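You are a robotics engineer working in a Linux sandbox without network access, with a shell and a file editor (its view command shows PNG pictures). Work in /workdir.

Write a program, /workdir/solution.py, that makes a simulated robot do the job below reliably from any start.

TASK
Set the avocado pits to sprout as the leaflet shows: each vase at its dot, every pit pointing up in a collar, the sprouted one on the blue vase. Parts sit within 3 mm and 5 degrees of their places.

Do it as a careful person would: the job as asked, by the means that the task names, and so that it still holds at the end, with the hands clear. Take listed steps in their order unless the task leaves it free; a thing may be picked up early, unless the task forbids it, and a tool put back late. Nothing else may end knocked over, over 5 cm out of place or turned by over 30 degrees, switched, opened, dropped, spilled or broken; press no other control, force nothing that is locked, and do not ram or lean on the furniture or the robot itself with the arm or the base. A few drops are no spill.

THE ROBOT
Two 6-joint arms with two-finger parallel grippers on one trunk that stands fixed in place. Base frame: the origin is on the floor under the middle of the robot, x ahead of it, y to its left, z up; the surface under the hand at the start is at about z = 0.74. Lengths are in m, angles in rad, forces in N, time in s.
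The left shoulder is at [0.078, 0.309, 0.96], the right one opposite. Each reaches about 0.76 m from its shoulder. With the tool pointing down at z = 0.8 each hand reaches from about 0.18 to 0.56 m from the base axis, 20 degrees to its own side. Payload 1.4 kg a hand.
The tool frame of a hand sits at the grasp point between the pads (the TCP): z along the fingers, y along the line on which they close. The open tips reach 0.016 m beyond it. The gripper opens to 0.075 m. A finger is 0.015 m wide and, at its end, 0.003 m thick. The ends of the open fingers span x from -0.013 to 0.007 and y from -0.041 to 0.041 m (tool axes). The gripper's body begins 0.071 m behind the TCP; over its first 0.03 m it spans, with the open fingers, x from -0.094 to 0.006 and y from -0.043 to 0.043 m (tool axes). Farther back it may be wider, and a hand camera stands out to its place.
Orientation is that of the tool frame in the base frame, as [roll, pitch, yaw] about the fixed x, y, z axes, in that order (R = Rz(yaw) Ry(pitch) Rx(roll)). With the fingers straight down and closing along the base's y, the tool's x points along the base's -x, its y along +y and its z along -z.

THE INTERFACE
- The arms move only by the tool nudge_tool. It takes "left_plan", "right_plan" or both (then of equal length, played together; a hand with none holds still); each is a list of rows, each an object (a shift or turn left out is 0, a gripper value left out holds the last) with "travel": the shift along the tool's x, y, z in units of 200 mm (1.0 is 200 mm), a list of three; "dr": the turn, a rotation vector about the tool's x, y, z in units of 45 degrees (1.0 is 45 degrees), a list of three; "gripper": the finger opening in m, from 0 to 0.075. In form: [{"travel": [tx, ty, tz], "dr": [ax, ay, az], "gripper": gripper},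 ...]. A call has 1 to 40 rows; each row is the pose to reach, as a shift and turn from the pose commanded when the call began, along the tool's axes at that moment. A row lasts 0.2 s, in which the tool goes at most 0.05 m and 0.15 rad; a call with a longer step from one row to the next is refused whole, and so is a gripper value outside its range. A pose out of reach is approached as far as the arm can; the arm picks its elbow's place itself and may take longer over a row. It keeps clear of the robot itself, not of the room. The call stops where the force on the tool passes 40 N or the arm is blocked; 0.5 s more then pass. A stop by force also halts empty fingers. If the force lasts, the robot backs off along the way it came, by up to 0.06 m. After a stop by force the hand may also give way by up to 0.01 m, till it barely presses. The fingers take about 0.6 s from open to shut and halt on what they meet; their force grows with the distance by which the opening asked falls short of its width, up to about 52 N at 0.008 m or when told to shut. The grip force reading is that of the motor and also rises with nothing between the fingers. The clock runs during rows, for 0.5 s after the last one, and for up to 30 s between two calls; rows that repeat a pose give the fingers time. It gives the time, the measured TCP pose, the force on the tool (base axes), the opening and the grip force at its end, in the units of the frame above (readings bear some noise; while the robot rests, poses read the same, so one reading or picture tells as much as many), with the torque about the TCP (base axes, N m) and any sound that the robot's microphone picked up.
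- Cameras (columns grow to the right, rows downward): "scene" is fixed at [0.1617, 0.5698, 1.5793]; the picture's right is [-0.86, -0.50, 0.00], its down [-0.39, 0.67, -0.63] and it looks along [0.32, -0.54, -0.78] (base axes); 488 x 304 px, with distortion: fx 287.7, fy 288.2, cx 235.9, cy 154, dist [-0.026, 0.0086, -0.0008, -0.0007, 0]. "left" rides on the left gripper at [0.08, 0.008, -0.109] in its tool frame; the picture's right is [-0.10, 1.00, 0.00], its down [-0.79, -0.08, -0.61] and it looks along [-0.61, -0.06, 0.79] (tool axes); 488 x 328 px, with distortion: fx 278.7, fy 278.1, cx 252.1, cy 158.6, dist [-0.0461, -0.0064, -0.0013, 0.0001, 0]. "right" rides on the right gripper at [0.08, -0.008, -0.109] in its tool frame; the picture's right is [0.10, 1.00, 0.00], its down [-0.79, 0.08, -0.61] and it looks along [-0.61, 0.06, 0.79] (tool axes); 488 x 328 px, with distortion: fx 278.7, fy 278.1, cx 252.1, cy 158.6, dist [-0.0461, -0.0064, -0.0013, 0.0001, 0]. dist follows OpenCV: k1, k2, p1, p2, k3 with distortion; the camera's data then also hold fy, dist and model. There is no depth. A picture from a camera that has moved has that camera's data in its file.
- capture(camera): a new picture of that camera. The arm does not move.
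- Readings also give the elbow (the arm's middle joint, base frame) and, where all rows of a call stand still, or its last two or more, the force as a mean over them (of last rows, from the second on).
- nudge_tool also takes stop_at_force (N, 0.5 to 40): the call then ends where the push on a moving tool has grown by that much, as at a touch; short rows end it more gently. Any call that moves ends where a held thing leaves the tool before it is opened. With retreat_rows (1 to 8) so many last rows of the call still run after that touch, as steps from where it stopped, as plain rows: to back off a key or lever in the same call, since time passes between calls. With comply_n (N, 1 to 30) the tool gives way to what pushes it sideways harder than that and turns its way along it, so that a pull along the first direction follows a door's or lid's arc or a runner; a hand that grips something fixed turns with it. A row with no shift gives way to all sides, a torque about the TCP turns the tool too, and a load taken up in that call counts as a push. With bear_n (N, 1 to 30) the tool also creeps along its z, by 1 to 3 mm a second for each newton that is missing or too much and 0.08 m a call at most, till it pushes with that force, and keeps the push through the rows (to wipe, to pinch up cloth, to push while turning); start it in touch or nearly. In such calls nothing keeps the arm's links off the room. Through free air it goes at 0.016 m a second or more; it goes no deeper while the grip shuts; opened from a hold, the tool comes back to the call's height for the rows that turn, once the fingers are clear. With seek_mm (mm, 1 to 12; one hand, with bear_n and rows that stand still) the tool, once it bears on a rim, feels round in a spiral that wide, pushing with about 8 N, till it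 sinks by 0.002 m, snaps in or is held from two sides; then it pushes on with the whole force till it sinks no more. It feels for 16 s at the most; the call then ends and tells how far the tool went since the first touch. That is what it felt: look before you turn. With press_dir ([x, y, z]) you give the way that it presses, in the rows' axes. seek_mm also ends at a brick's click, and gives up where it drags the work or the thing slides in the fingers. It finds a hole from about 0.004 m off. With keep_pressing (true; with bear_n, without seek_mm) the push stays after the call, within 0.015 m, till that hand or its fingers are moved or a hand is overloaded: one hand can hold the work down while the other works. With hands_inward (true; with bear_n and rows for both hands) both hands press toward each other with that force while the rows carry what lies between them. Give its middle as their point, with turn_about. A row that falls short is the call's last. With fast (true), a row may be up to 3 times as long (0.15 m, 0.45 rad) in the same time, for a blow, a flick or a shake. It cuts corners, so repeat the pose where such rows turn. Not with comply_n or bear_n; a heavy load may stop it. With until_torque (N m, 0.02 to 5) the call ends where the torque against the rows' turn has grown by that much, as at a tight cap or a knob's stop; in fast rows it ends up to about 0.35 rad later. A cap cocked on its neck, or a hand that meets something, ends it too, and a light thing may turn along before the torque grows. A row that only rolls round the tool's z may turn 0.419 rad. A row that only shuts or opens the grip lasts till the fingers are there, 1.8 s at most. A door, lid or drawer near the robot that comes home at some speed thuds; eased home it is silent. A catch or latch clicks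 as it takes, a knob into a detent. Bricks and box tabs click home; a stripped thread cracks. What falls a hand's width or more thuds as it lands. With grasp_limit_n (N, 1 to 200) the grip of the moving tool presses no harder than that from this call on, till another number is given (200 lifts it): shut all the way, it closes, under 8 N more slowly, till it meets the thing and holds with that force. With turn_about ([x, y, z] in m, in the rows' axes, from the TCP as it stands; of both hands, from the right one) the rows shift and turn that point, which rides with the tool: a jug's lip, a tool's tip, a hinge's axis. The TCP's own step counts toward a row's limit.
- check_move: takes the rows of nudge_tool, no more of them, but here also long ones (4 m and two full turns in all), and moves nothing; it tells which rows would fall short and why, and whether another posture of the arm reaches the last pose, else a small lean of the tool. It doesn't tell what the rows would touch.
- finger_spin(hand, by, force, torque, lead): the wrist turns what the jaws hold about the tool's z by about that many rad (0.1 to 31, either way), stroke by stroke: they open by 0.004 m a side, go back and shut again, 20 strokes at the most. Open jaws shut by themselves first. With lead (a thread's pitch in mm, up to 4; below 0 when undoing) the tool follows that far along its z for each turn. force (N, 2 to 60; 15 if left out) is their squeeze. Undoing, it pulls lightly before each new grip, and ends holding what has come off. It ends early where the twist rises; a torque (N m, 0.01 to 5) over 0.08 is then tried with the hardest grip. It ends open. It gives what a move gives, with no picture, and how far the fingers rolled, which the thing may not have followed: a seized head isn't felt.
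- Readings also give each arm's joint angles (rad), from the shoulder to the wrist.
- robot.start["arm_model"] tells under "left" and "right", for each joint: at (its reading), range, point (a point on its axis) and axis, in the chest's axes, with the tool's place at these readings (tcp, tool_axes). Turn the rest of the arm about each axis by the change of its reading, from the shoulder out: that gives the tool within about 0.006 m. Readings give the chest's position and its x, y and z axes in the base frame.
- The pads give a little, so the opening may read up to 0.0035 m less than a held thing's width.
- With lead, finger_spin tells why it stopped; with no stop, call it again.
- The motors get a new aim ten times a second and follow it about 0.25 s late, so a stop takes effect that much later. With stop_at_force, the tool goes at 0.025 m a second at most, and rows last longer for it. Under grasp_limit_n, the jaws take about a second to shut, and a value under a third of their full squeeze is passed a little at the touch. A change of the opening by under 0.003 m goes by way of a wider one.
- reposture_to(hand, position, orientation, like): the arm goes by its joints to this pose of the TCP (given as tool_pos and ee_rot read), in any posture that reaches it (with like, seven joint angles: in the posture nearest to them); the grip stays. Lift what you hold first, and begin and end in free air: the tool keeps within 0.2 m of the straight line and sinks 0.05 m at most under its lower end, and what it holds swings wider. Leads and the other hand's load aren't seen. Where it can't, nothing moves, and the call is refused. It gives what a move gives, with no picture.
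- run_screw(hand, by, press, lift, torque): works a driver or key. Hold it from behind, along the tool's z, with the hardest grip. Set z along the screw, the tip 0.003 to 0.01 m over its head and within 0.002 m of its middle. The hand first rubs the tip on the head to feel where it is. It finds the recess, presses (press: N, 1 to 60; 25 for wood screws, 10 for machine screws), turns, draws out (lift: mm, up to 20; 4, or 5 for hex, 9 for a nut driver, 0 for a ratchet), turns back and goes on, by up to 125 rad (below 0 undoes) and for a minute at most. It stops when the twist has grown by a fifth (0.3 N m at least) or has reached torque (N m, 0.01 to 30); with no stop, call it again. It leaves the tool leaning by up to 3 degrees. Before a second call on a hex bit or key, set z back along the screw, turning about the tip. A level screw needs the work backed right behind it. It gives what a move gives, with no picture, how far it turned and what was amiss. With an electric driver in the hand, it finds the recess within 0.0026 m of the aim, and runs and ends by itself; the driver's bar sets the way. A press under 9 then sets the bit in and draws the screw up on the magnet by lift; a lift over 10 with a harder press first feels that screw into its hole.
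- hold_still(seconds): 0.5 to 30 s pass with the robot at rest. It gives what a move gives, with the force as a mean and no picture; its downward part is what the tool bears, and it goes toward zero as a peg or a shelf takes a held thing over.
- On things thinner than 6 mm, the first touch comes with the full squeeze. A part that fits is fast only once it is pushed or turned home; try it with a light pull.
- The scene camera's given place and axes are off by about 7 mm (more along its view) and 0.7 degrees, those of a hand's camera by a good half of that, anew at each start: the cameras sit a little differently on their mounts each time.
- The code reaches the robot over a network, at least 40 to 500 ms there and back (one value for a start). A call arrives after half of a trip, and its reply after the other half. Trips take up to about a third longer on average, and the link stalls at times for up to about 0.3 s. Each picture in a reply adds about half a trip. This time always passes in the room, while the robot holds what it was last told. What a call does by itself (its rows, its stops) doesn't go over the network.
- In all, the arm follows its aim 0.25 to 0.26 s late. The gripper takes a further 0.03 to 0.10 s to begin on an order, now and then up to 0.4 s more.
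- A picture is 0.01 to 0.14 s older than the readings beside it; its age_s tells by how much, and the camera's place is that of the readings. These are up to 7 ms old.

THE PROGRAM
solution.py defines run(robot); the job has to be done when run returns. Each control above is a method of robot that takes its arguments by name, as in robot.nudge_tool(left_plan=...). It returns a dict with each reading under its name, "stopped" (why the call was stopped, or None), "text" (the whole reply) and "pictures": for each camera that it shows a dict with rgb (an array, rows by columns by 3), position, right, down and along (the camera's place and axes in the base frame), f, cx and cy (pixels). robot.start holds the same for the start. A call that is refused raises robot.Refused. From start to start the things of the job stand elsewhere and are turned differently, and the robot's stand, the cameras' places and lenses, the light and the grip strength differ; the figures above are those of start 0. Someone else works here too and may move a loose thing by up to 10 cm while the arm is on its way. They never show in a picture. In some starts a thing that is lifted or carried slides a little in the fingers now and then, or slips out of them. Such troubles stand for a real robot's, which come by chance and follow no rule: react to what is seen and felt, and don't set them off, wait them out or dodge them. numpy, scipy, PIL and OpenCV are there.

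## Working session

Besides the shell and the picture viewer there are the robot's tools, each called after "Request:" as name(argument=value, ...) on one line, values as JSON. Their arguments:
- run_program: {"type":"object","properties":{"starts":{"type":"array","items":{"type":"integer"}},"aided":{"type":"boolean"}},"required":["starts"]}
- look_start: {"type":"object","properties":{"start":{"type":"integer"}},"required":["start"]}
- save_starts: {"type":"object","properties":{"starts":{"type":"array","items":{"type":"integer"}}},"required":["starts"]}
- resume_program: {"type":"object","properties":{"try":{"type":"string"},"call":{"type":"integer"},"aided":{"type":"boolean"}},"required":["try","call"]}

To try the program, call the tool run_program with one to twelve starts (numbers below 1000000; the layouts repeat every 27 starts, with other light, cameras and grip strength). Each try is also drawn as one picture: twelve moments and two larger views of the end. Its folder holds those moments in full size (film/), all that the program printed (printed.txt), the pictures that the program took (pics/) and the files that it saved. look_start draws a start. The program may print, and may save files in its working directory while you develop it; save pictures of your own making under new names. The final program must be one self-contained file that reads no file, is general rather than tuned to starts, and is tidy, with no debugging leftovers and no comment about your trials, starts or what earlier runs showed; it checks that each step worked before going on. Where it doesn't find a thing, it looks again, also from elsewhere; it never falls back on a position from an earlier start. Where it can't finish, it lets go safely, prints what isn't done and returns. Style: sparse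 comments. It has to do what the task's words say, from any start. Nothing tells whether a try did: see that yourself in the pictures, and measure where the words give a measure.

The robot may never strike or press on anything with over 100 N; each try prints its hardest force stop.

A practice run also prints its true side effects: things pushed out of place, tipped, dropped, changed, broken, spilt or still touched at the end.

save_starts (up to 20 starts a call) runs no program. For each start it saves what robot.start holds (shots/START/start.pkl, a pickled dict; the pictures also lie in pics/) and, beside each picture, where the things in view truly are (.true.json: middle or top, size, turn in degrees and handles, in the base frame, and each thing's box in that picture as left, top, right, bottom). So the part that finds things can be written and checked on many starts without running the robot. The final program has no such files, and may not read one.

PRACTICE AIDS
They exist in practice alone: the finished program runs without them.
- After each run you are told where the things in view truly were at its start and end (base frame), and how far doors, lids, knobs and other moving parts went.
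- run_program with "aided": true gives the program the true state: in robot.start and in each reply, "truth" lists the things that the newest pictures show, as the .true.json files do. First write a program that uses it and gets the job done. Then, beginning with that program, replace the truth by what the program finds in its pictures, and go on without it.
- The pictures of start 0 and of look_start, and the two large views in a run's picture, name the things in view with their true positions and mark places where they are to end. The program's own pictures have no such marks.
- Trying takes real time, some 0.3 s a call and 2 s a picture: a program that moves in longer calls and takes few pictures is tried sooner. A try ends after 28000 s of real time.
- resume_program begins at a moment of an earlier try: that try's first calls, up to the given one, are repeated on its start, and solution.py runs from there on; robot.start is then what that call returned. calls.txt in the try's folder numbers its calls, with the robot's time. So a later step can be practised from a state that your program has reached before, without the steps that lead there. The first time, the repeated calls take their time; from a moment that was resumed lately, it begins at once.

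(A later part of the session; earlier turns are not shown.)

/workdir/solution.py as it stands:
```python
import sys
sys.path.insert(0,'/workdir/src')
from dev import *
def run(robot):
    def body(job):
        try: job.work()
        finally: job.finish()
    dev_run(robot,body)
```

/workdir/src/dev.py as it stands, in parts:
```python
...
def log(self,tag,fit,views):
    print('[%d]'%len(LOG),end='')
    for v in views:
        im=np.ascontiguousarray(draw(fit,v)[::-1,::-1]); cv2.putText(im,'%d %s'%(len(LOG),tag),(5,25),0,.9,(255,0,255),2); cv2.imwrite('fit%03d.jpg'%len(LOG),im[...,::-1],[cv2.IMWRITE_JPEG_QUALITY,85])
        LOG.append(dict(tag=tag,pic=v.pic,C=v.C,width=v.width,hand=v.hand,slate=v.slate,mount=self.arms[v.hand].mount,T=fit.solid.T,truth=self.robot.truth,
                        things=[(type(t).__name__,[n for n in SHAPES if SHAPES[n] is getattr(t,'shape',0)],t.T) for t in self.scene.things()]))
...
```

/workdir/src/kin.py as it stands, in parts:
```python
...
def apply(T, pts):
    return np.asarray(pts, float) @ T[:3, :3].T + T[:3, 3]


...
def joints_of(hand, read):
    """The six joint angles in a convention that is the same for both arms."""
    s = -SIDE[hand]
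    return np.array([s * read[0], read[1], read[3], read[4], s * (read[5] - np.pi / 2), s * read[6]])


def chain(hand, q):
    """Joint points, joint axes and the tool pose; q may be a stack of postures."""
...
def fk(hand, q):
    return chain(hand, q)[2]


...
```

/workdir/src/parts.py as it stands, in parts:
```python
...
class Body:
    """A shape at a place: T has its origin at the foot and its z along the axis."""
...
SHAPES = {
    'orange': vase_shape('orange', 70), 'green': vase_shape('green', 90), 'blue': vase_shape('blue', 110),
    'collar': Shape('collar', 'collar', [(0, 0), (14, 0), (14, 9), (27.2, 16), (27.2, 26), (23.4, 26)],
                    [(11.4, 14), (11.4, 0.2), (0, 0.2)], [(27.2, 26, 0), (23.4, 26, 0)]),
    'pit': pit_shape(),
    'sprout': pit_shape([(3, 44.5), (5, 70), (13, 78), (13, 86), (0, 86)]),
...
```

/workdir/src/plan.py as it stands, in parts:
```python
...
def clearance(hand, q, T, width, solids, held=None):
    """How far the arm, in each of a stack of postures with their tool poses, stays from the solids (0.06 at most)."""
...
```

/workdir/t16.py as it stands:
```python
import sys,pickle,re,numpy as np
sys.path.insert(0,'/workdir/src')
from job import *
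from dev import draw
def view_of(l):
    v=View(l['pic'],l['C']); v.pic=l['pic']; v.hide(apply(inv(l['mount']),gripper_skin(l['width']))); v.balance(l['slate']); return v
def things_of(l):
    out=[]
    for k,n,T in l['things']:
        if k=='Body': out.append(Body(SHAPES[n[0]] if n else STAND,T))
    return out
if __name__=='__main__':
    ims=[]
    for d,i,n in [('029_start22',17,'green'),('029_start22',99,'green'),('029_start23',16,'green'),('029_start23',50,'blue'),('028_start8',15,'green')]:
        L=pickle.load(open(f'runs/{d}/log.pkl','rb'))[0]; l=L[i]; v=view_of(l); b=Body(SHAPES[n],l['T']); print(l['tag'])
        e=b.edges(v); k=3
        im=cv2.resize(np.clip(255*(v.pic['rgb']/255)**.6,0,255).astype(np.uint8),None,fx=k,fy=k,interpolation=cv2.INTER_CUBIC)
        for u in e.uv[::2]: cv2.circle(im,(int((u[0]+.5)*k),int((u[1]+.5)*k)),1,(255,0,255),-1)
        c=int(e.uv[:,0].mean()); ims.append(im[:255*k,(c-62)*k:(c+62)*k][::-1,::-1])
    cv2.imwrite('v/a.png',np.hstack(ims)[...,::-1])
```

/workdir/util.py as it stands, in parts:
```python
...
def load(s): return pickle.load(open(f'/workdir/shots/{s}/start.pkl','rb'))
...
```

View /workdir/runs/029_start17/film.png

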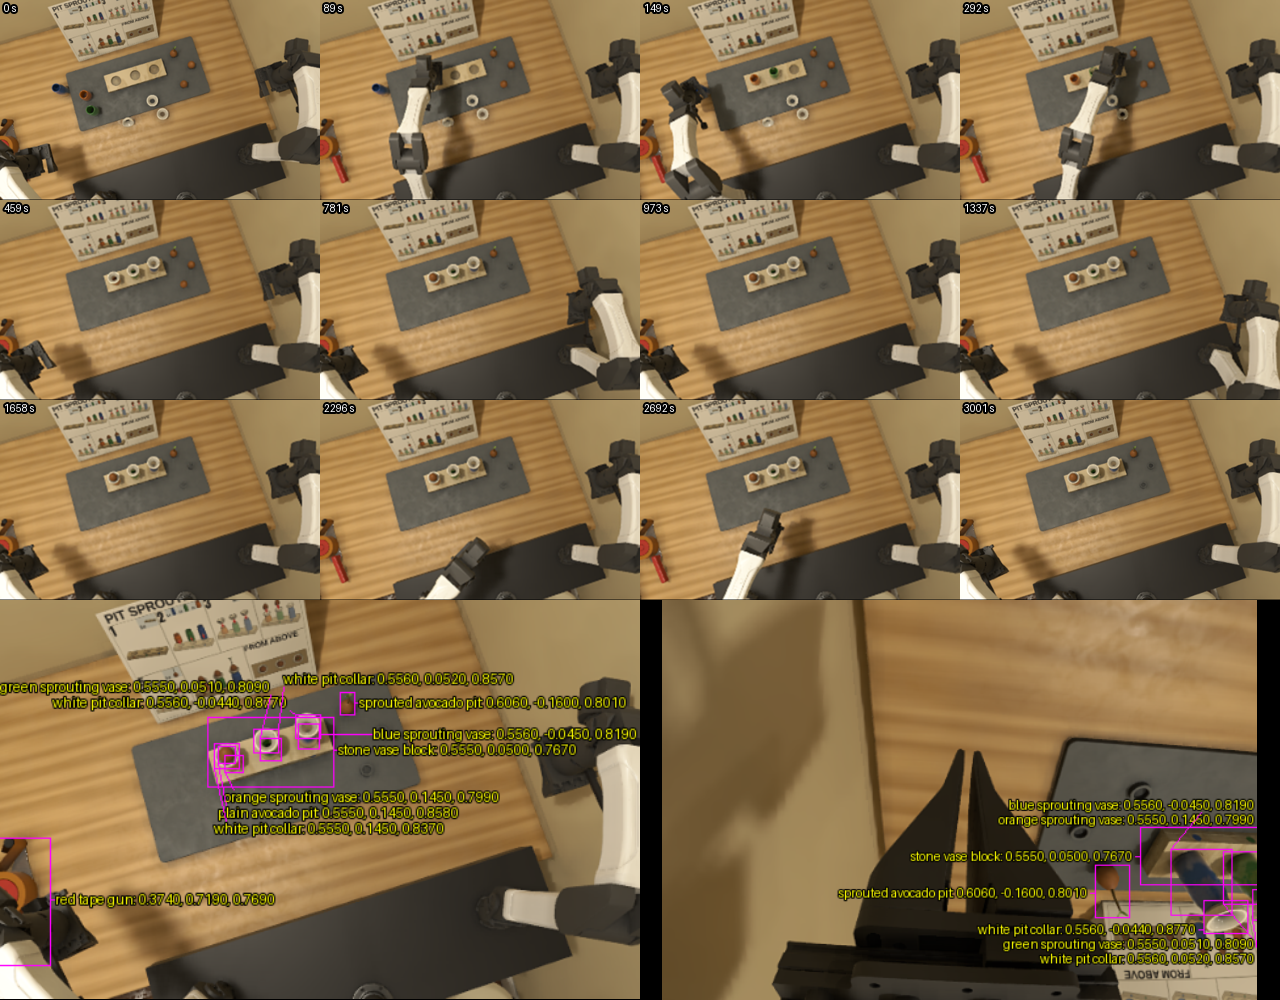

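```bash
cd /workdir; export OMP_NUM_THREADS=1; cat > t22.py <<'E'
from t16 import *
np.set_printoptions(precision=3,suppress=True,linewidth=200)
L=pickle.load(open(f'runs/{sys.argv[1]}/log.pkl','rb'))[0]; last=None
for i,l in enumerate(L):
    if int(sys.argv[2])<=i<=int(sys.argv[3]) and (l['tag'] in('track pit','confirm','track sprout') or l['tag']=='in hand') and (last is None or np.abs(l['T']-last).max()>.004):
        b=Body(SHAPES['pit'],l['T']); last=l['T']; t=min([t for t in l['truth'] if 'avocado' in t['name']] or [dict(centre=[0,0,0],tilt=-1)],key=lambda t:np.linalg.norm(t['centre']-b.centre))
        print(i,l['tag'],l['hand'][0],b.centre,'tilt %.0f az %.0f'%(np.degrees(b.tilt),np.degrees(np.arctan2(b.axis[1],b.axis[0]))),'true',t['centre'],t['tilt'])
E
grep -n -A3 "^ ('green', 2)" runs/029_start25/full.txt | grep -o "^[0-9]*-\[[0-9]*\]" | head -8 | tr '\n' ' '; python t22.py 029_start25 300 345; grep -n -A12 "^def resting" src/find.py;  grep -n -A12 "^def attitudes" src/find.py
```

```text
677-[277] 678-[278] 691-[284] 692-[285] 707-[291] 708-[292] 723-[298] 724-[299] 300 in hand l [0.437 0.298 0.811] tilt 108 az 90 true [0.445, 0.296, 0.811] 108
301 in hand l [0.437 0.291 0.794] tilt 91 az 90 true [0.444, 0.288, 0.794] 91
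302 track pit l [0.438 0.297 0.767] tilt 108 az 90 true [0.446, 0.295, 0.768] 108
306 track pit l [0.439 0.297 0.768] tilt 108 az 90 true [0.446, 0.295, 0.768] 108
307 in hand l [0.438 0.298 0.81 ] tilt 108 az 90 true [0.445, 0.297, 0.809] 108
308 in hand l [0.438 0.29  0.793] tilt 90 az 90 true [0.446, 0.289, 0.794] 91
309 track pit l [0.437 0.296 0.767] tilt 108 az 89 true [0.445, 0.295, 0.768] 108
313 track pit l [0.438 0.297 0.768] tilt 108 az 89 true [0.445, 0.295, 0.768] 108
314 in hand l [0.438 0.297 0.81 ] tilt 108 az 89 true [0.445, 0.295, 0.81] 108
315 in hand l [0.438 0.29  0.794] tilt 91 az 90 true [0.446, 0.288, 0.794] 91
316 track pit l [0.437 0.296 0.767] tilt 108 az 90 true [0.445, 0.295, 0.768] 108
321 in hand l [0.437 0.297 0.811] tilt 108 az 89 true [0.444, 0.296, 0.811] 108
322 in hand l [0.437 0.291 0.793] tilt 90 az 91 true [0.445, 0.289, 0.794] 91
323 track pit l [0.438 0.297 0.767] tilt 108 az 89 true [0.446, 0.295, 0.768] 108
326 track pit l [0.438 0.297 0.767] tilt 108 az 90 true [0.446, 0.295, 0.768] 108
328 in hand l [0.439 0.297 0.81 ] tilt 108 az 88 true [0.446, 0.295, 0.809] 108
329 in hand l [0.437 0.29  0.794] tilt 91 az 90 true [0.445, 0.288, 0.793] 91
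330 track pit l [0.438 0.296 0.767] tilt 108 az 91 true [0.447, 0.295, 0.768] 108
333 track pit l [0.439 0.296 0.767] tilt 108 az 91 true [0.447, 0.295, 0.768] 108
334 track pit l [0.439 0.297 0.768] tilt 108 az 92 true [0.447, 0.295, 0.768] 108
335 in hand l [0.439 0.297 0.812] tilt 108 az 91 true [0.446, 0.295, 0.811] 108
336 in hand l [0.438 0.29  0.794] tilt 90 az 90 true [0.446, 0.287, 0.794] 90
337 track pit l [0.437 0.297 0.767] tilt 108 az 90 true [0.445, 0.296, 0.768] 108
341 track pit l [0.438 0.298 0.768] tilt 108 az 91 true [0.445, 0.296, 0.768] 108
342 in hand l [0.437 0.298 0.812] tilt 108 az 90 true [0.445, 0.295, 0.811] 108
343 in hand l [0.437 0.29  0.793] tilt 90 az 90 true [0.446, 0.288, 0.793] 91
344 track pit l [0.437 0.297 0.767] tilt 108 az 90 true [0.446, 0.296, 0.768] 108
90:def resting(shape, axis, xy, ground):
91-    """The shape with its middle over xy and its lowest point on the ground."""
92-    R = upright(np.asarray(axis, float))
93-    foot = np.append(xy, 0) - R[:, 2] * shape.height / 2
94-    return Body(shape, pose(R, [foot[0], foot[1], ground - (shape.skin @ R[2]).min()]))
95-
96-
97-def colour_peaks(shape, views, grid, leaflet, count):
98-    """The places on a grid of ground points where the views agree on the shape's colour."""
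99-    votes = []
100-    for height in {0.02, max(0.02, shape.height / 2)}:
101-        P = grid + height * UP
102-        seen = [view.shows(P, 4) & ~leaflet.crossed(view.C[:3, 3], P) for view in views]
111:def attitudes(shape):
112-    tilts = {'vase': [(90, 12), (50, 8)], 'collar': [(28, 6), (55, 8), (180, 1), (155, 5)], 'pit': [(95, 8), (45, 5)]}
113-    return [rz(2 * np.pi * k / n) @ ry(np.radians(tilt)) @ UP for tilt, n in tilts[shape.kind] for k in range(n)]
114-
115-
116-def leafiness(body, views):
117-    """How green the place is where a sprouted pit has its leaves."""
118-    P = apply(body.T, np.mgrid[-12:13:2, -12:13:2, 72:87:2].reshape(3, -1).T / 1000)
119-    scores = []
120-    for view in views:
121-        seen = view.shows(P)
122-        if seen.mean() > 0.8:
123-            scores.append(np.percentile(view.sample(view.colour('green'), view.project(P[seen])), 95))
```

```bash
cd /workdir; export OMP_NUM_THREADS=1; cat src/kin.py | sed -n 45,127p; cat > t23.py <<'E'
from t16 import *
np.set_printoptions(precision=3,suppress=True,linewidth=200)
q=joints_of('right',[1.187, 0.663, 0.0, 1.618, 0.188, 2.007, 0.592]); T=fk('right',q); print(T, chain('right',q)[0])
for b in TRUNK:
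    r=clearance('right',q[None],T[None],.072,[b])[0]; print(r[2*len(FINGER)+len(PALM):], r[2*len(FINGER):2*len(FINGER)+len(PALM)].min())
print(apply(T,BULK[:,:3]*[1,-1,1]))
E
python t23.py
```

```text
def turn_about(k, a):
    i, j = (k + 1) % 3, (k + 2) % 3
    R = np.zeros(np.shape(a) + (3, 3))
    R[..., k, k], R[..., i, i], R[..., j, j], R[..., j, i], R[..., i, j] = 1, np.cos(a), np.cos(a), np.sin(a), -np.sin(a)
    return R


rx, ry, rz = [partial(turn_about, k) for k in range(3)]


def angle(a, b):
    return np.arctan2(np.linalg.norm(np.cross(a, b), axis=-1), np.sum(np.multiply(a, b), -1))


def between(A, B, n):
    """n poses on the straight way from A to B, ending at B."""
    t = np.arange(1, n + 1)[:, None] / n
    return pose(A[:3, :3] @ rot(t * rotvec(A[:3, :3].T @ B[:3, :3])), A[:3, 3] + t * (B[:3, 3] - A[:3, 3]))


def gap(A, B):
    """The shift and the turn from one pose to another."""
    return np.linalg.norm(B[:3, 3] - A[:3, 3]), np.linalg.norm(rotvec(A[:3, :3].T @ B[:3, :3]))


def arm_base(hand):
    return np.array([0.06, 0.3 * SIDE[hand], 0.96])


def joints_of(hand, read):
    """The six joint angles in a convention that is the same for both arms."""
    s = -SIDE[hand]
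    return np.array([s * read[0], read[1], read[3], read[4], s * (read[5] - np.pi / 2), s * read[6]])


def chain(hand, q):
    """Joint points, joint axes and the tool pose; q may be a stack of postures."""
    q0, q1, q2, q3, q4, q5 = np.moveaxis(q, -1, 0)
    R0 = rz(q0)
    base = arm_base(hand) + 0 * R0[..., 0]
    shoulder = base + 0.02 * R0[..., 0]
    elbow = shoulder + R0 @ ry(q1) @ [0, 0, UPPER]
    knuckle = elbow + R0 @ ry(q1 + q2) @ [-0.06, 0, 0.245]
    R4 = R0 @ ry(q1 + q2 + q3)
    wrist = knuckle + R4[..., 2] * LINK
    R = R4 @ rx(q4) @ rz(q5)
    points = np.stack([base, shoulder, elbow, knuckle, wrist, wrist], -2)
    axes = np.stack([R0[..., 2], R0[..., 1], R0[..., 1], R0[..., 1], R4[..., 0], R[..., 2]], -2)
    return points, axes, pose(R, wrist + R @ WRIST_TO_TCP)


def fk(hand, q):
    return chain(hand, q)[2]


def postures(hand, T):
    """Elbow-up joint angles for a stack of tool poses, and how far each lies inside the joints' ranges."""
    R = T[..., :3, :3]
    x, y, z = np.moveaxis(T[..., :3, 3] - R @ WRIST_TO_TCP - arm_base(hand), -1, 0)
    q0 = np.arctan2(y, x)
    M = rz(-q0) @ R
    q4 = -np.arcsin(np.clip(M[..., 1, 2], -1, 1))
    pitch = np.arctan2(M[..., 0, 2], M[..., 2, 2]) % (2 * np.pi)
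    q5 = np.arctan2(M[..., 1, 0], M[..., 1, 1])
    r, z = np.hypot(x, y) - 0.02 - LINK * np.sin(pitch), z - LINK * np.cos(pitch)
    c = np.clip((r * r + z * z - UPPER ** 2 - FORE ** 2) / (2 * UPPER * FORE), -1, 1)
    bend = np.arccos(c)
    q1 = np.arctan2(r, z) - np.arctan2(FORE * np.sin(bend), UPPER + FORE * c)
    q2 = bend + FORE_BEND
    q = np.stack([q0, q1, q2, pitch - q1 - q2, q4, q5], -1)
    return q, np.minimum(q - Q_LOW, Q_HIGH - q)


def ik(hand, T):
    q, room = postures(hand, T)
    return q if room.min() > 1e-6 else None


def tool_axes(heading, lean, roll=0.0):
    """Tool orientation that leans from straight down toward a heading, then rolls about the fingers."""
    return rz(heading) @ ry(np.pi - lean) @ rz(roll)
[[-0.657 -0.452  0.603  0.301]
 [-0.276  0.889  0.365  0.169]
 [-0.701  0.073 -0.709  0.847]
 [ 0.     0.     0.     1.   ]] [[ 0.06  -0.3    0.96 ]
 [ 0.067 -0.281  0.96 ]
 [ 0.128 -0.131  1.168]
 [ 0.213  0.078  1.054]
 [ 0.23   0.12   0.996]
 [ 0.23   0.12   0.996]]
[ 0.06   0.06   0.06   0.06   0.058  0.039  0.021 -0.006  0.06   0.06   0.06 ] 0.06
[0.06 0.06 0.06 0.06 0.06 0.06 0.06 0.06 0.06 0.06 0.06] 0.06
[0.06 0.06 0.06 0.06 0.06 0.06 0.06 0.06 0.06 0.06 0.06] 0.06
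[0.06 0.06 0.06 0.06 0.06 0.06 0.06 0.06 0.06 0.06 0.06] 0.06
[[0.27  0.145 0.949]
 [0.252 0.134 0.97 ]
 [0.23  0.121 0.996]
 [0.23  0.126 0.931]
 [0.217 0.12  0.917]
 [0.204 0.115 0.903]
 [0.192 0.106 0.888]
 [0.178 0.095 0.871]]
```

```bash
cd /workdir; ls; wc -l src/*.py; cat ed.py; cat build.py; cat brief.sh
```

```text
an1.pkl
an1.py
an10.py
an11.py
an12.py
an13.py
an14.py
an15.py
an16.py
an2.pkl
an2.py
an20.py
an21.py
an3.py
an4.py
an5.py
an6.py
an7.py
an8.py
an9.py
brief.sh
build.py
ed.py
exp1.py
fallback1.py
final.py
judge.py
main_dev.py
pics
runs
sheet.py
shots
solution.py
src
src_bak1
src_bak2
start0
t1.py
t10.py
t11.py
t12.py
t13.py
t14.py
t15.py
t16.py
t17.py
t18.py
t19.py
t2.py
t20.py
t21.py
t22.py
t23.py
t3.py
t4.py
t5.py
t6.py
t7.py
t8.py
t9.py
truths.txt
util.py
v
   140 src/arm.py
    31 src/bot0.py
   111 src/calib.py
    53 src/dev.py
    33 src/exp.py
   124 src/find.py
   272 src/job.py
   127 src/kin.py
   144 src/parts.py
   242 src/plan.py
   273 src/scene.py
   173 src/shapes.py
   253 src/vision.py
   233 src/watch.py
  2209 total
def sub(f,a,b,c=1):
    f='/workdir/src/'+f+'.py'; s=open(f).read(); assert a in s,(f,a); open(f,'w').write(s.replace(a,b,c))
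def cut(f,a,b,new=''):
    f='/workdir/src/'+f+'.py'; s=open(f).read(); i=s.index(a); j=s.index(b,i) if b else len(s); open(f,'w').write(s[:i]+new+s[j:])
import re,sys
mods='kin vision shapes parts calib arm find plan scene watch job'.split()
head='''"""Sets avocado pits to sprout: three vases in the block, a collar on each, and a pit upright in each collar.

The hand cameras are calibrated on the fingers, the slate board and the block. Every part is found by fitting its
outline to pictures, measured again before it is taken and while it is held, and checked once it is in its seat.
"""
from contextlib import suppress
from functools import partial

import cv2
import numpy as np
from scipy.ndimage import distance_transform_edt, gaussian_filter1d, maximum_filter
from scipy.spatial.transform import Rotation
'''
titles=dict(kin='Geometry and kinematics',vision='Pictures and edge fitting',shapes='The gripper and the fixtures',parts='The parts',calib='Calibration',arm='Arm motion',find='Finding things in pictures',plan='Planning ways and grasps',scene='The scene',watch='Looking',job='The job')
out=[head]
for m in mods:
    L=[l for l in open(f'/workdir/src/{m}.py').read().split('\n') if not l.endswith('#dbg') and not re.match(r'(from \S+ )?import ',l)]
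    body=re.sub(r'\n\n\n(    )',r'\n\n\1','\n'.join(L).strip('\n'))
    out.append('\n\n# ---- %s ----\n\n%s\n'%(titles[m],body))
open(sys.argv[1] if sys.argv[1:] else '/workdir/solution.py','w').write(''.join(out))
#!/bin/bash
for d in "$@"; do echo "== $d"; grep -E "^ ?\(|check False|STOP|TROUBLE|search|Error|Trouble|block" runs/$d/full.txt | sed -E "s/, \('[a-z]+', \[[^]]*\], [0-9]+\)\]$/]/; s/ +/ /g; s/; the commanded pose is now the measured one//; s/ cost / /; s/direct //; s/stopped in //" | tr -d "'" | cut -c1-130; done
```

```bash
cd /workdir; cat src/job.py
```

```text
from contextlib import suppress
from watch import *

STEPS = [(name, level) for level in range(3) for name in VASES]
# For each level: how far a part goes down into what carries it, how much nearer its seat is than it looks from
# behind the load, and the tilt that passes at a first check.
ENTRY = (SOCKET_DEPTH, COLLAR_SINK, 0.012)
NEARER = (0.0004, 0.0007, 0.0)
GOOD_TILT = np.radians([8.0, 2.5, 3.0])
FAIR_TILT, CREEPING_TILT = np.radians([4.1, 2.0])


class Load:
    """A part in the fingers. body is its pose in the tool's frame; grasped is that pose as of the last slip."""

    def __init__(self, arm, part, body):
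        self.arm, self.part, self.body, self.grasped = arm, part, body, body

    def measure(self, view, others=()):
        tool, turn = self.arm.tool, 0.025 if self.part.shape.kind == 'pit' else 0.006
        body, R = self.grasped.moved(tool), tool[:3, :3]
        fit = fit_solid(body, [view], [turn, 0.012, turn, 0.0006, 0.0004, 0.0006], others, R)
        fits = [fit]  #dbg
        for spread in (1, 3, 6):
            slide = min(0.004 * spread, self.part.shape.height / 6)
            slid = fit_solid(body, [view], [turn, 0.08 * spread, turn, slide, 0.0004, slide], others, R)
            fits.append(slid)  #dbg
            if slid.support > fit.support + 0.08:
                fit, self.grasped = slid, slid.solid.moved(inv(tool))
            if fit.support > (0.75 if self.part.shape.kind == 'pit' else 0.5):
                break
        print('    in hand', [(f.count, round(f.support, 2), np.round(f.x[:6] * [57, 57, 57, 1e3, 1e3, 1e3], 1).tolist()) for f in fits], self.arm.width)  #dbg
        self.job.log('in hand', fit, [view])  #dbg
        self.body = fit.solid.moved(inv(tool))


class Job(Watch):
    load, carries, finishing = None, 0, False

    def obstacles(self, hand):
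        return [solid for solid in super().obstacles(hand) if not self.load or solid is not self.load.part.body]

    def work(self):
        self.survey()
        for step in STEPS:
            self.doubt_leaning_pits()
            self.complete(step)
        self.finishing = True
        for _ in range(3):
            self.review(self.looks(self.scene.block.centre + 0.09 * UP, (-0.4, 0.4), 0.45, 0.3, self.scene.parts))
            self.doubt_leaning_pits()
            carries = self.carries
            for step in self.undone():
                self.complete(step)
            if self.carries == carries:
                return

    def doubt_leaning_pits(self):
        """A pit that leans in its collar slowly leans further, so it is due for a new check."""
        for pit in [self.scene.seated(name, 2) for name in VASES]:
            if pit and pit.sound and pit.body.tilt > CREEPING_TILT:
                pit.sound = None

    def undone(self):
        return [step for step in STEPS if self.scene is None or not self.scene.is_done(*step)]

    def complete(self, step):
        upset = False
        for _ in range(14):
            try:
                if upset:
                    self.unload()
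                    self.review(self.sweep())
                    upset = False
                waiting = [earlier for earlier in self.undone() if STEPS.index(earlier) <= STEPS.index(step)]
                if not waiting:
                    return
                self.advance(waiting[0])
            except Trouble as trouble:
                print('  TROUBLE', trouble)  #dbg
                upset = True
        if step in self.undone():
            raise Trouble('a part could not be seated')

    def advance(self, step):
        """Does one carry, or one check, toward a step."""
        scene = self.scene
        if scene.lost():
            self.search([])
        if getattr(scene.seated(*step), 'sound', False) is None:
            return self.check(scene.seated(*step), step, [])
        plan = scene.next_carry(*step)
        if plan is None:
            for part in scene.candidates(*step):
                if part.body and not part.sound:
                    self.confirm(part, [])
            raise Trouble('no way was found to take the part')
        part, carry = plan
        direct = np.allclose(carry.landing.T, scene.seat(*step))
        print('\n', step, part.name, carry.hand, 'cost %.1f' % carry.cost, 'h %.3f' % carry.height, 'lean %.0f' % np.degrees(angle(carry.pick[:3, 2], -UP)), 'direct' if direct else 'stopover', 't %.0f' % self.robot.clock)  #dbg
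        self.carries += 1
        if not self.pick(part, carry):
            return
        if direct and self.seat(step):
            view = self.release()
            part.body = Body(part.shape, scene.seat(*step))
            self.check(part, step, [view])
        else:
            self.put_down([] if direct else [carry.landing])

    def pick(self, part, carry):
        arm, grip = self.use(carry.hand), grip_for(part.shape)
        planned, hold = part.body, part.body.moved(inv(carry.pick))
        away = stand_off(arm.hand, carry.pick, grip.opening, self.scene.surroundings())
        self.go(arm, away, grip.opening)
        view = arm.look()
        if not self.track(part, [view], 0.006):
            part.lose()
            self.search([view])
            return False
        if np.linalg.norm(part.body.centre - planned.centre) > 0.008 or angle(part.body.axis, planned.axis) > 0.15:
            return False
        arrived = arm.move(shifted(aligned(hold, part.body, carry.pick), 0.003 * UP), stop_at_force=15)
        if arrived and self.track(part, [arm.look()], 0.002):
            arm.settle(aligned(hold, part.body, carry.pick), 0.0007, stop_at_force=15)
            print('    at', (arm.tool - aligned(hold, part.body, carry.pick))[:3, 3] * 1e3, arm.force)  #dbg
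            held = part.body.moved(inv(arm.tool))
            arm.grip(0, grasp_limit_n=grip.force)
            print('    shut', arm.width, (part.body.moved(inv(arm.tool)).foot - held.foot) * 1e3)  #dbg
            if abs(arm.width - 2 * part.shape.radius + 0.001) < 0.004:
                axis = held.axis if part.shape.kind == 'pit' else unit(held.axis * [1, 0, 1])
                middle = (held.foot + carry.height * held.axis) * [1, 0, 1]
                self.load = Load(arm, part, Body(part.shape, pose(upright(axis), middle - carry.height * axis)))
                self.load.job = self  #dbg
                if not arm.move(shifted(arm.tool, LIFT * UP)):
                    raise Trouble('the lift was stopped')
                self.look_at_load()
                return True
            arm.grip(grip.opening)
        arm.move(away)
        part.lose()
        return False

    def look_at_load(self):
        load = self.load
        if load.arm.width < 0.012:
            raise Trouble('the part slipped out')
        view = load.arm.look()
        load.measure(view, self.scene.things(load.part))
        return view

    def hover(self, goal, height):
        """Brings the load over a goal; gives the tool's pose at the goal, or None if there is none."""
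        load = self.load
        cost, T = set_down(load.arm.hand, load.body, goal, self.scene.surroundings(load.part))
        if cost == np.inf:
            return None
        self.go(load.arm, shifted(T, height * UP), held=load.body)
        return T

    def sight(self, step, T, carrier):
        """Measures the load and its carrier in one view; gives the tool's pose that joins them, and the carrier."""
        scene, load, (name, level) = self.scene, self.load, step
        view, known = self.look_at_load(), scene.carrier(*step)
        others = [thing for thing in scene.things(load.part, scene.board) if thing is not known]
        others.append(load.body.moved(load.arm.tool))
        turn = (0.003, 0.004, 0.012)[level]
        fit = fit_solid(carrier, [view], [turn, turn, 0.004, 0.0015, 0.0015, 0.001], others)
        if fit.support < 0.55:
            wide = fit_solid(known, [view], [turn + 0.006, turn + 0.006, 0.01, 0.004, 0.004, 0.004], others)
            fit = wide if wide.support > fit.support + 0.1 else fit
        print('    under', fit.count, round(fit.support, 2), (fit.solid.centre - known.centre) * 1e3, level == 1 and fit.solid.showing(view, others))  #dbg
        self.log('under', fit, [view])  #dbg
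        if fit.support > 0.3:
            carrier = fit.solid
        elif carrier is known and fit.count > 25 and not (level == 1 and known.showing(view, others)[1] > 0.4):
            raise Trouble('the seat is not where it was')
        return aligned(load.body, Body(load.part.shape, scene.seat(name, level, carrier)), T), carrier

    def seat(self, step):
        """Takes the load down into its seat; False if it will not go."""
        arm, level, carrier = self.load.arm, step[1], self.scene.carrier(*step)
        T = self.hover(Body(self.load.part.shape, self.scene.seat(*step)), ENTRY[level] + 0.018)
        if T is None:
            return False
        ahead = unit(np.cross(T[:3, 1], UP))
        for offset in np.array([0, 0, 0.0013, -0.0013, 0.0026, -0.0026]) - NEARER[level]:
            for height in (ENTRY[level] + 0.006, 0.004 if level else ENTRY[level] + 0.0025):
                T, carrier = self.sight(step, T, carrier)
                arm.lower(shifted(T, offset * ahead + height * UP), 0.006)
            T, carrier = self.sight(step, T, carrier)
            T = shifted(T, offset * ahead)
            left = arm.alight(T) if level else arm.lower(T, 0.003)
            print('  down', (arm.tool - T)[:3, 3] * 1e3, self.true(self.load.part))  #dbg
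            if left < 0.004:
                return True
            arm.move(shifted(T, (ENTRY[level] + 0.012) * UP))
        return False

    def put_down(self, landings):
        """Sets the load on the first of some landings, or else of the free spots, that the hand can reach."""
        load, part = self.load, self.load.part
        as_held = [tool_axes(heading, 0.5) @ load.body.axis for heading in (0, 0.7, -0.7)]
        for landing in landings + self.scene.stopovers(part) + self.scene.stopovers(part, axes=as_held):
            T = self.hover(landing, 0.025)
            if T is not None:
                self.look_at_load()
                load.arm.lower(shifted(aligned(load.body, landing, T), -0.001 * UP), 0.005)
                views = [self.release()]
                if not (self.gauge(part, views) if part.shape.kind == 'pit' else self.track(part, views, 0.006)):
                    part.lose()
                    self.search(views)
                return
        raise Trouble('there is no place to put the part down')

    def release(self):
        """Opens the fingers and draws back; gives a view from there."""
        arm, part = self.load.arm, self.load.part
        part.body, part.sound, part.gauged, self.load = self.load.body.moved(arm.tool), None, False, None
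        opening = grip_for(part.shape).release
        arm.grip(opening)
        arm.move(stand_off(arm.hand, arm.tool, opening, self.scene.surroundings()), stop_at_force=15)
        return arm.look()

    def check(self, part, step, views):
        """Measures how a part sits at its seat."""
        seat, level = self.scene.seat(*step), step[1]
        if not (self.gauge(part, views) if level == 2 or not views else self.track(part, views, 0.002, level == 0)):
            part.lose()
            return self.search(views)
        allowed = FAIR_TILT if self.finishing else min(GOOD_TILT[level] + 0.007 * part.refusals, FAIR_TILT)
        upright_enough = part.body.tilt < max(allowed, GOOD_TILT[level])
        part.sound = bool(upright_enough and np.linalg.norm(part.body.foot - seat[:3, 3]) < 0.007)
        part.refusals += not part.sound
        print('  check', part.sound, part.body.axis * 57.3, (part.body.foot - seat[:3, 3]) * 1e3, self.true(part))  #dbg
        if part.sound and level == 0:
            part.body = Body(part.shape, seat)

    def unload(self):
        """Puts down what the fingers still hold, or else notes it as lost."""
        load = self.load
        if load and load.arm.grip(0) and load.arm.width > 0.012:
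            self.put_down([])
        elif load:
            load.part.body, self.load = load.body.moved(load.arm.tool), None
            load.part.lose()

    def finish(self):
        """Lets go of any load and takes the hands clear."""
        with suppress(Trouble):
            self.unload()
        if self.load:
            arm = self.load.arm
            arm.lower(shifted(arm.tool, (TABLE_Z - arm.tool[2, 3]) * UP), 0.01)
            self.release()
        if self.scene and self.busy:
            arm = self.arms[self.busy]
            try:
                self.go(arm, self.park(self.busy))
            except Trouble:
                self.rise(arm)


def run(robot):
    job = Job(robot)
    for stage in (job.work, job.finish):
        try:
            stage()
        except Exception as trouble:
            print('Stopped:', trouble)
    left = ['%s %s' % (('the', 'a collar on the', 'a pit on the')[level], name + ' vase') for name, level in job.undone()]
    print('Not in place: ' + ', '.join(left) if left else 'All three pits are set to sprout.')
```

```bash
cd /workdir; cat src/plan.py
```

```text
from find import *

JOINT_MARGIN = np.array([0.1, 0.1, 0.32, 0.1, 0.1, 0.1])
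SAFE_HEIGHT = TABLE_Z + 0.15


def lattice(xs, ys, zs):
    return np.stack(np.meshgrid(xs, ys, zs), -1).reshape(-1, 3)


def finger_points():
    P = []
    for z in (0.016, 0.01, 0.003, -0.005, -0.013, -0.022, -0.033, -0.044, -0.055):
        back, thick = np.interp(z, FINGER_Z, FINGER_BACK), np.interp(z, FINGER_Z, FINGER_THICK)
        P.append(lattice(np.linspace(back, FINGER_FRONT, int((FINGER_FRONT - back) / 0.02) + 2), [0, thick], [z]))
    return np.vstack(P)


FINGER = finger_points()
PALM = np.vstack([lattice(np.linspace(-0.105, 0.006, 8), np.linspace(-0.05, 0.05, 7), [-0.055]),
                  lattice([-0.105, 0.006], np.linspace(-0.05, 0.05, 6), [-0.072, -0.09]),
                  lattice(np.linspace(-0.085, -0.015, 4), [-0.05, 0.05], [-0.072, -0.09])])
BULK = np.array([(-0.044, 0, -0.1, 0.033), (-0.044, 0, -0.13, 0.033), (-0.044, 0, -0.166, 0.04), (0, 0, -0.118, 0.012),
                 (0.02, 0, -0.118, 0.012), (0.04, 0, -0.118, 0.012), (0.06, 0.004, -0.118, 0.012), (0.085, 0.008, -0.118, 0.016)])


def clearance(hand, q, T, width, solids, held=None):
    """How far the arm, in each of a stack of postures with their tool poses, stays from the solids (0.06 at most)."""
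    finger = FINGER + [0, width / 2, 0]
    fine = np.vstack([finger, finger * [1, -1, 1], PALM] + ([apply(held.T, held.shape.skin)] if held else []))
    points = np.vstack([fine, BULK[:, :3] * [1, SIDE[hand], 1]])
    joints = chain(hand, q)[0]
    links = joints[:, 3:4] + np.array([0, 0.25, 0.5])[:, None] * (joints[:, 2:3] - joints[:, 3:4])
    P = np.concatenate([points @ T[:, :3, :3].transpose(0, 2, 1) + T[:, None, :3, 3], links], 1)
    radius = np.concatenate([np.zeros(len(fine)), BULK[:, 3], [0.04, 0.035, 0.035]])
    room = np.minimum(P[..., 2] - radius - TABLE_Z, 0.06)
    low, high = P.min(1) - 0.1, P.max(1) + 0.1
    for solid in solids:
        reach = np.abs(solid.T[:3, :3]) @ solid.size / 2 if isinstance(solid, Box) else solid.bound
        rows = np.flatnonzero(np.all((solid.centre + reach > low) & (solid.centre - reach < high), 1))
        i, j = np.nonzero(np.all(np.abs(P[rows] - solid.centre) < (reach + 0.06) + radius[:, None], 2))
        room[rows[i], j] = np.minimum(room[rows[i], j], solid.distance(P[rows[i], j]) - radius[j])
    return room


def reachable(hand, T, share=1.0, bend=LEAST_BEND + 0.04):
    q, room = postures(hand, T)
    return q, np.all(room > share * JOINT_MARGIN, -1) & (room[..., 2] > bend)


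def strain(q):
    """How awkward postures are: near a joint's end, stretched out, or with the wrist turned far."""
    room = np.minimum(q - Q_LOW, Q_HIGH - q) - JOINT_MARGIN
    ends = np.sum(ramp(room, 0.3, 0.0) ** 2 + ramp(room, 0.0, -0.05), -1)
    return ends + 3 * ramp(q[..., 2] - FORE_BEND, 0.8, 0.3) ** 2 + 0.25 * q[..., 4] ** 2 + 0.15 * q[..., 5] ** 2


def way_is_free(hand, way, width, solids, held, room):
    """Whether the arm keeps this room along the way; at either end and straight over it, the room that it has there."""
    def has_room(q):
        T = fk(hand, q)
        have, need = clearance(hand, q, T, width, solids, held), np.full((len(q), 1), room)
        for end in (0, -1):
            close = np.linalg.norm(T[:, :2, :] - T[end, :2, :], axis=1) @ [0.1, 0, 0.1, 1] < 0.02
            need = np.where(close[:, None], np.minimum(need, have[end] - 0.002), need)
        return np.all(have > need)

    q = np.vstack([np.linspace(a, b, int(way_length(hand, [a, b]) / 0.012) + 2) for a, b in zip(way[:-1], way[1:])])
    return has_room(np.vstack([q[::4], q[-1]])) and has_room(q)


def way_length(hand, way):
    steps = np.diff(fk(hand, np.array(way))[:, :3, 3], axis=0)
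    return np.linalg.norm(steps, axis=1).sum() + 0.05 * np.abs(np.diff(way, axis=0)).sum()


def route(hand, start, goal, width, solids, held=None):
    """Tool poses on a free way to the goal, or None. A load is carried low; an empty hand keeps above the parts."""
    def lifted(T):
        q, ok = reachable(hand, shifted(T, np.array([0, 0.03, 0.06, 0.09, 0.12, 0.16, 0.22])[:, None] * UP), 0.5, 0.45)
        return [q[0], *q[1:][ok[1:]]]

    def cost(way):
        P = fk(hand, way[1:-1])[:, :3, 3]
        skimming = np.maximum(SAFE_HEIGHT - P[:, 2], 0).sum() * ramp(np.linalg.norm(P[-1] - P[0]), 0.03, 0.1)
        return way_length(hand, way) + (0 if held else 3 * skimming)

    def direct():
        return [np.array([ups[0], up, down, downs[0]]) for up in ups for down in downs]

    def detours():
        high = pose(tool_axes(RNG.uniform(-0.8, 0.8, 150), RNG.uniform(0, 1, 150)),
                    RNG.uniform([0.28, -0.3, 0.92], [0.55, 0.4, 1.12], (150, 3)))
        q, ok = reachable(hand, high)
        return [np.array([ups[0], RNG.choice(ups), via, RNG.choice(downs), downs[0]]) for via in q[ok]]

    ups, downs = lifted(start), lifted(goal)
    for room, ways in [(0.028, direct), (0.018, direct), (0.02, detours), (0.01, direct), (0.01, detours), (0.004, direct)]:
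        for way in sorted(ways(), key=cost):
            if way_is_free(hand, way, width, solids, held, room):
                print('    route', room, len(way)) if room < 0.02 or len(way) > 4 else 0  #dbg
                return [fk(hand, b) for a, b in zip(way[:-1], way[1:]) if np.abs(b - a).max() > 1e-6]
    return None


def vantage(hand, target, wish, width, solids, screens=()):
    """A free tool pose from which the hand's camera sees a point, near the wished azimuth, elevation, distance, roll."""
    spread = np.linspace(0, 1.5, 500)[:, None] * RNG.standard_normal((500, 4))
    azimuth, elevation, distance, roll = (np.asarray(wish) + spread * [0.5, 0.3, 0.05, 0.5]).T
    sight = rz(azimuth) @ ry(elevation) @ [1.0, 0, 0]
    R = rot(sight * roll[:, None]) @ tool_axes(azimuth, np.pi / 2 - elevation - 0.42)
    eye = target - sight * distance[:, None]
    T = pose(R, eye - R @ nominal_mount(hand)[:3, 3])
    q, ok = reachable(hand, T)
    ok &= (distance > 0.15) & (elevation > 0.1)
    ok[ok] = clearance(hand, q[ok], T[ok], width, solids).min(1) > 0.025
    around = target + 0.02 * np.vstack([np.eye(3), -np.eye(3)[:2]])
    for k in np.argsort(np.sum(spread ** 2, 1) + 0.3 * strain(q)):
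        if ok[k] and in_sight(around, eye[k], screens).all():
            return T[k]
    return None


class Grip:
    """How a kind of part is held. ways are (height over its foot, x and z of the pads' point), the best first."""

    def __init__(self, ways, opening, release, force):
        self.ways, self.opening, self.release, self.force = ways, opening, release, force


def grip_for(shape):
    if shape.kind == 'vase':
        high = min(shape.height - 0.032, shape.height / 2 + 0.009)
        return Grip([(high, 0.002, 0.008), (0.018, 0.002, 0.008), (0.009, 0.004, 0.011)], 0.062, 0.058, 35)
    if shape.kind == 'collar':
        return Grip([(0.021, 0.003, 0.009)], 0.072, 0.066, 20)
    return Grip([(0.0205, 0.005, 0.013)], 0.05, 0.044, 15)


LEANS = np.radians(np.arange(-150, 151, 5.0))
HEADINGS = np.radians(np.arange(0, 360, 10.0))
LIFT = 0.045


def grasp_costs(hand, T, width, solids, margin=1.0):
    """What speaks against each of a stack of tool poses at a part; infinite where it is out of reach or too tight."""
    q, ok = reachable(hand, T, margin)
    ok &= (T[:, 2, 2] < -0.15 * margin) & (np.abs(T[:, 2, 1]) < 0.8)
    ok &= reachable(hand, shifted(T, margin * LIFT * UP), 0.9 * margin)[1]
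    k, costs = np.flatnonzero(ok), np.full(len(T), np.inf)
    if len(k):
        room = clearance(hand, q[k], T[k], width, solids)
        tips, rest = room[:, :2 * len(FINGER)].min(1), room[:, 2 * len(FINGER):].min(1)
        squeeze = 2 * ramp(tips, 0.006, 0.002) + 3 * ramp(rest, 0.022, 0.006) ** 2 + 8 * ramp(rest, 0.006, 0.001)
        costs[k] = np.where((tips > 0.0015) & (rest > 0.001), strain(q[k]) + squeeze + 3 * T[k, 2, 1] ** 2, np.inf)
    return costs


def holds(body, solids, placing=False, fine=False):
    """The best way for each hand to hold a body at each height and lean, as {(hand, height, lean): (cost, tool pose)}."""
    grip, found = grip_for(body.shape), {}
    heading, lean = np.meshgrid(HEADINGS, LEANS)
    if fine:
        heading, lean = np.concatenate([(heading + a, lean + b) for a in (0, 0.087) for b in (-0.03, 0, 0.03)], axis=2)
    # At a steep lean the camera is too low to see into a vase's mouth or a collar.
    blind = 1.5 * (lean - 0.7) ** 2 + 12 * ramp(lean, 0.8, 1.25) * (body.shape.kind != 'vase')
    for rank, (height, x, z) in enumerate(grip.ways):
        T = body.T @ pose(tool_axes(heading, lean), height * UP) @ pose(np.eye(3), [-x, 0, -z])
        for hand in HANDS:
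            costs = grasp_costs(hand, T.reshape(-1, 4, 4), grip.release if placing else grip.opening, [body, *solids])
            costs = costs.reshape(lean.shape) + placing * blind + rank * (1 + 3 * (body.tilt < 0.5))
            found.update({(hand, height, i): (costs[i, j], T[i, j]) for i, j in enumerate(costs.argmin(1))
                          if costs[i, j] < np.inf})
    return found


def set_down(hand, held, goal, solids):
    """The cost and the pose of the best way to put a held body at a goal."""
    T = goal.T @ pose(rz(np.radians(np.arange(0, 360, 3.0))), np.zeros(3)) @ inv(held.T)
    costs = grasp_costs(hand, T, grip_for(held.shape).release, solids, 0.6)
    return costs.min(), T[costs.argmin()]


def aligned(held, goal, like):
    """The tool pose nearest to another that puts a held body at a goal."""
    M = goal.T[:3, :3].T @ like[:3, :3] @ held.T[:3, :3]
    return goal.T @ pose(rz(np.arctan2(M[1, 0] - M[0, 1], M[0, 0] + M[1, 1])), np.zeros(3)) @ inv(held.T)


def stand_off(hand, T, width, solids):
    """A pose to look from, with a free straight way from there to T."""
    tightest = min(clearance(hand, postures(hand, T[None])[0], T[None], width, solids).min(), 0.005) - 0.001
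    for back, up in [(0.06, 0.015), (0.045, 0.03), (0.03, 0.045), (0.015, 0.06), (0.0, 0.075), (0.0, LIFT)]:
        away = shifted(T, up * UP - back * T[:3, 2])
        way = between(T, away, 12)
        q, ok = reachable(hand, way, 0.5)
        if ok.all() and clearance(hand, q, way, width, solids).min() > tightest:
            break
    return away


class Carry:
    """One pick and place: the height at which the part is held, the tool's pose at the pick, and where the part lands."""

    def __init__(self, hand, height, pick, landing, cost):
        self.hand, self.height, self.pick, self.landing, self.cost = hand, height, pick, landing, cost


def cheapest(carries):
    return min([carry for carry in carries if carry and carry.cost < np.inf], key=lambda carry: carry.cost, default=None)


def best_carry(here, there, landing):
    keys = [key for key in here if key in there]
    if not keys:
        return None
    key = min(keys, key=lambda key: here[key][0] + there[key][0])
    return Carry(*key[:2], here[key][1], landing, here[key][0] + there[key][0])


def plan_carry(body, goal, solids, stopovers):
    """The first carry of the cheapest chain that takes a body to its goal, by way of stopovers if need be."""
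    here, there = holds(body, solids, fine=body.tilt > 0.3), holds(goal, solids, placing=True)
    direct = best_carry(here, there, goal)
    if (direct and direct.cost < 5) or not here or not there:
        return direct
    stops = [(stop, holds(stop, solids)) for stop in stopovers()]
    onward = [getattr(best_carry(options, there, goal), 'cost', np.inf) for _, options in stops]
    once = [(options, cost) for (_, options), cost in zip(stops, onward) if cost < np.inf]
    chains = [direct]
    for (stop, options), rest in zip(stops, onward):
        first = best_carry(here, options, stop)
        if first:
            twice = [cost + 4 + getattr(best_carry(options, last, None), 'cost', np.inf) for last, cost in once]
            first.cost += 4 + min([rest, *twice])
            chains.append(first)
    return cheapest(chains)


def plan_removal(body, solids, stopovers):
    here = holds(body, solids, fine=body.tilt > 0.3)
    return cheapest([best_carry(here, holds(stop, solids), stop) for stop in stopovers] if here else [])
```

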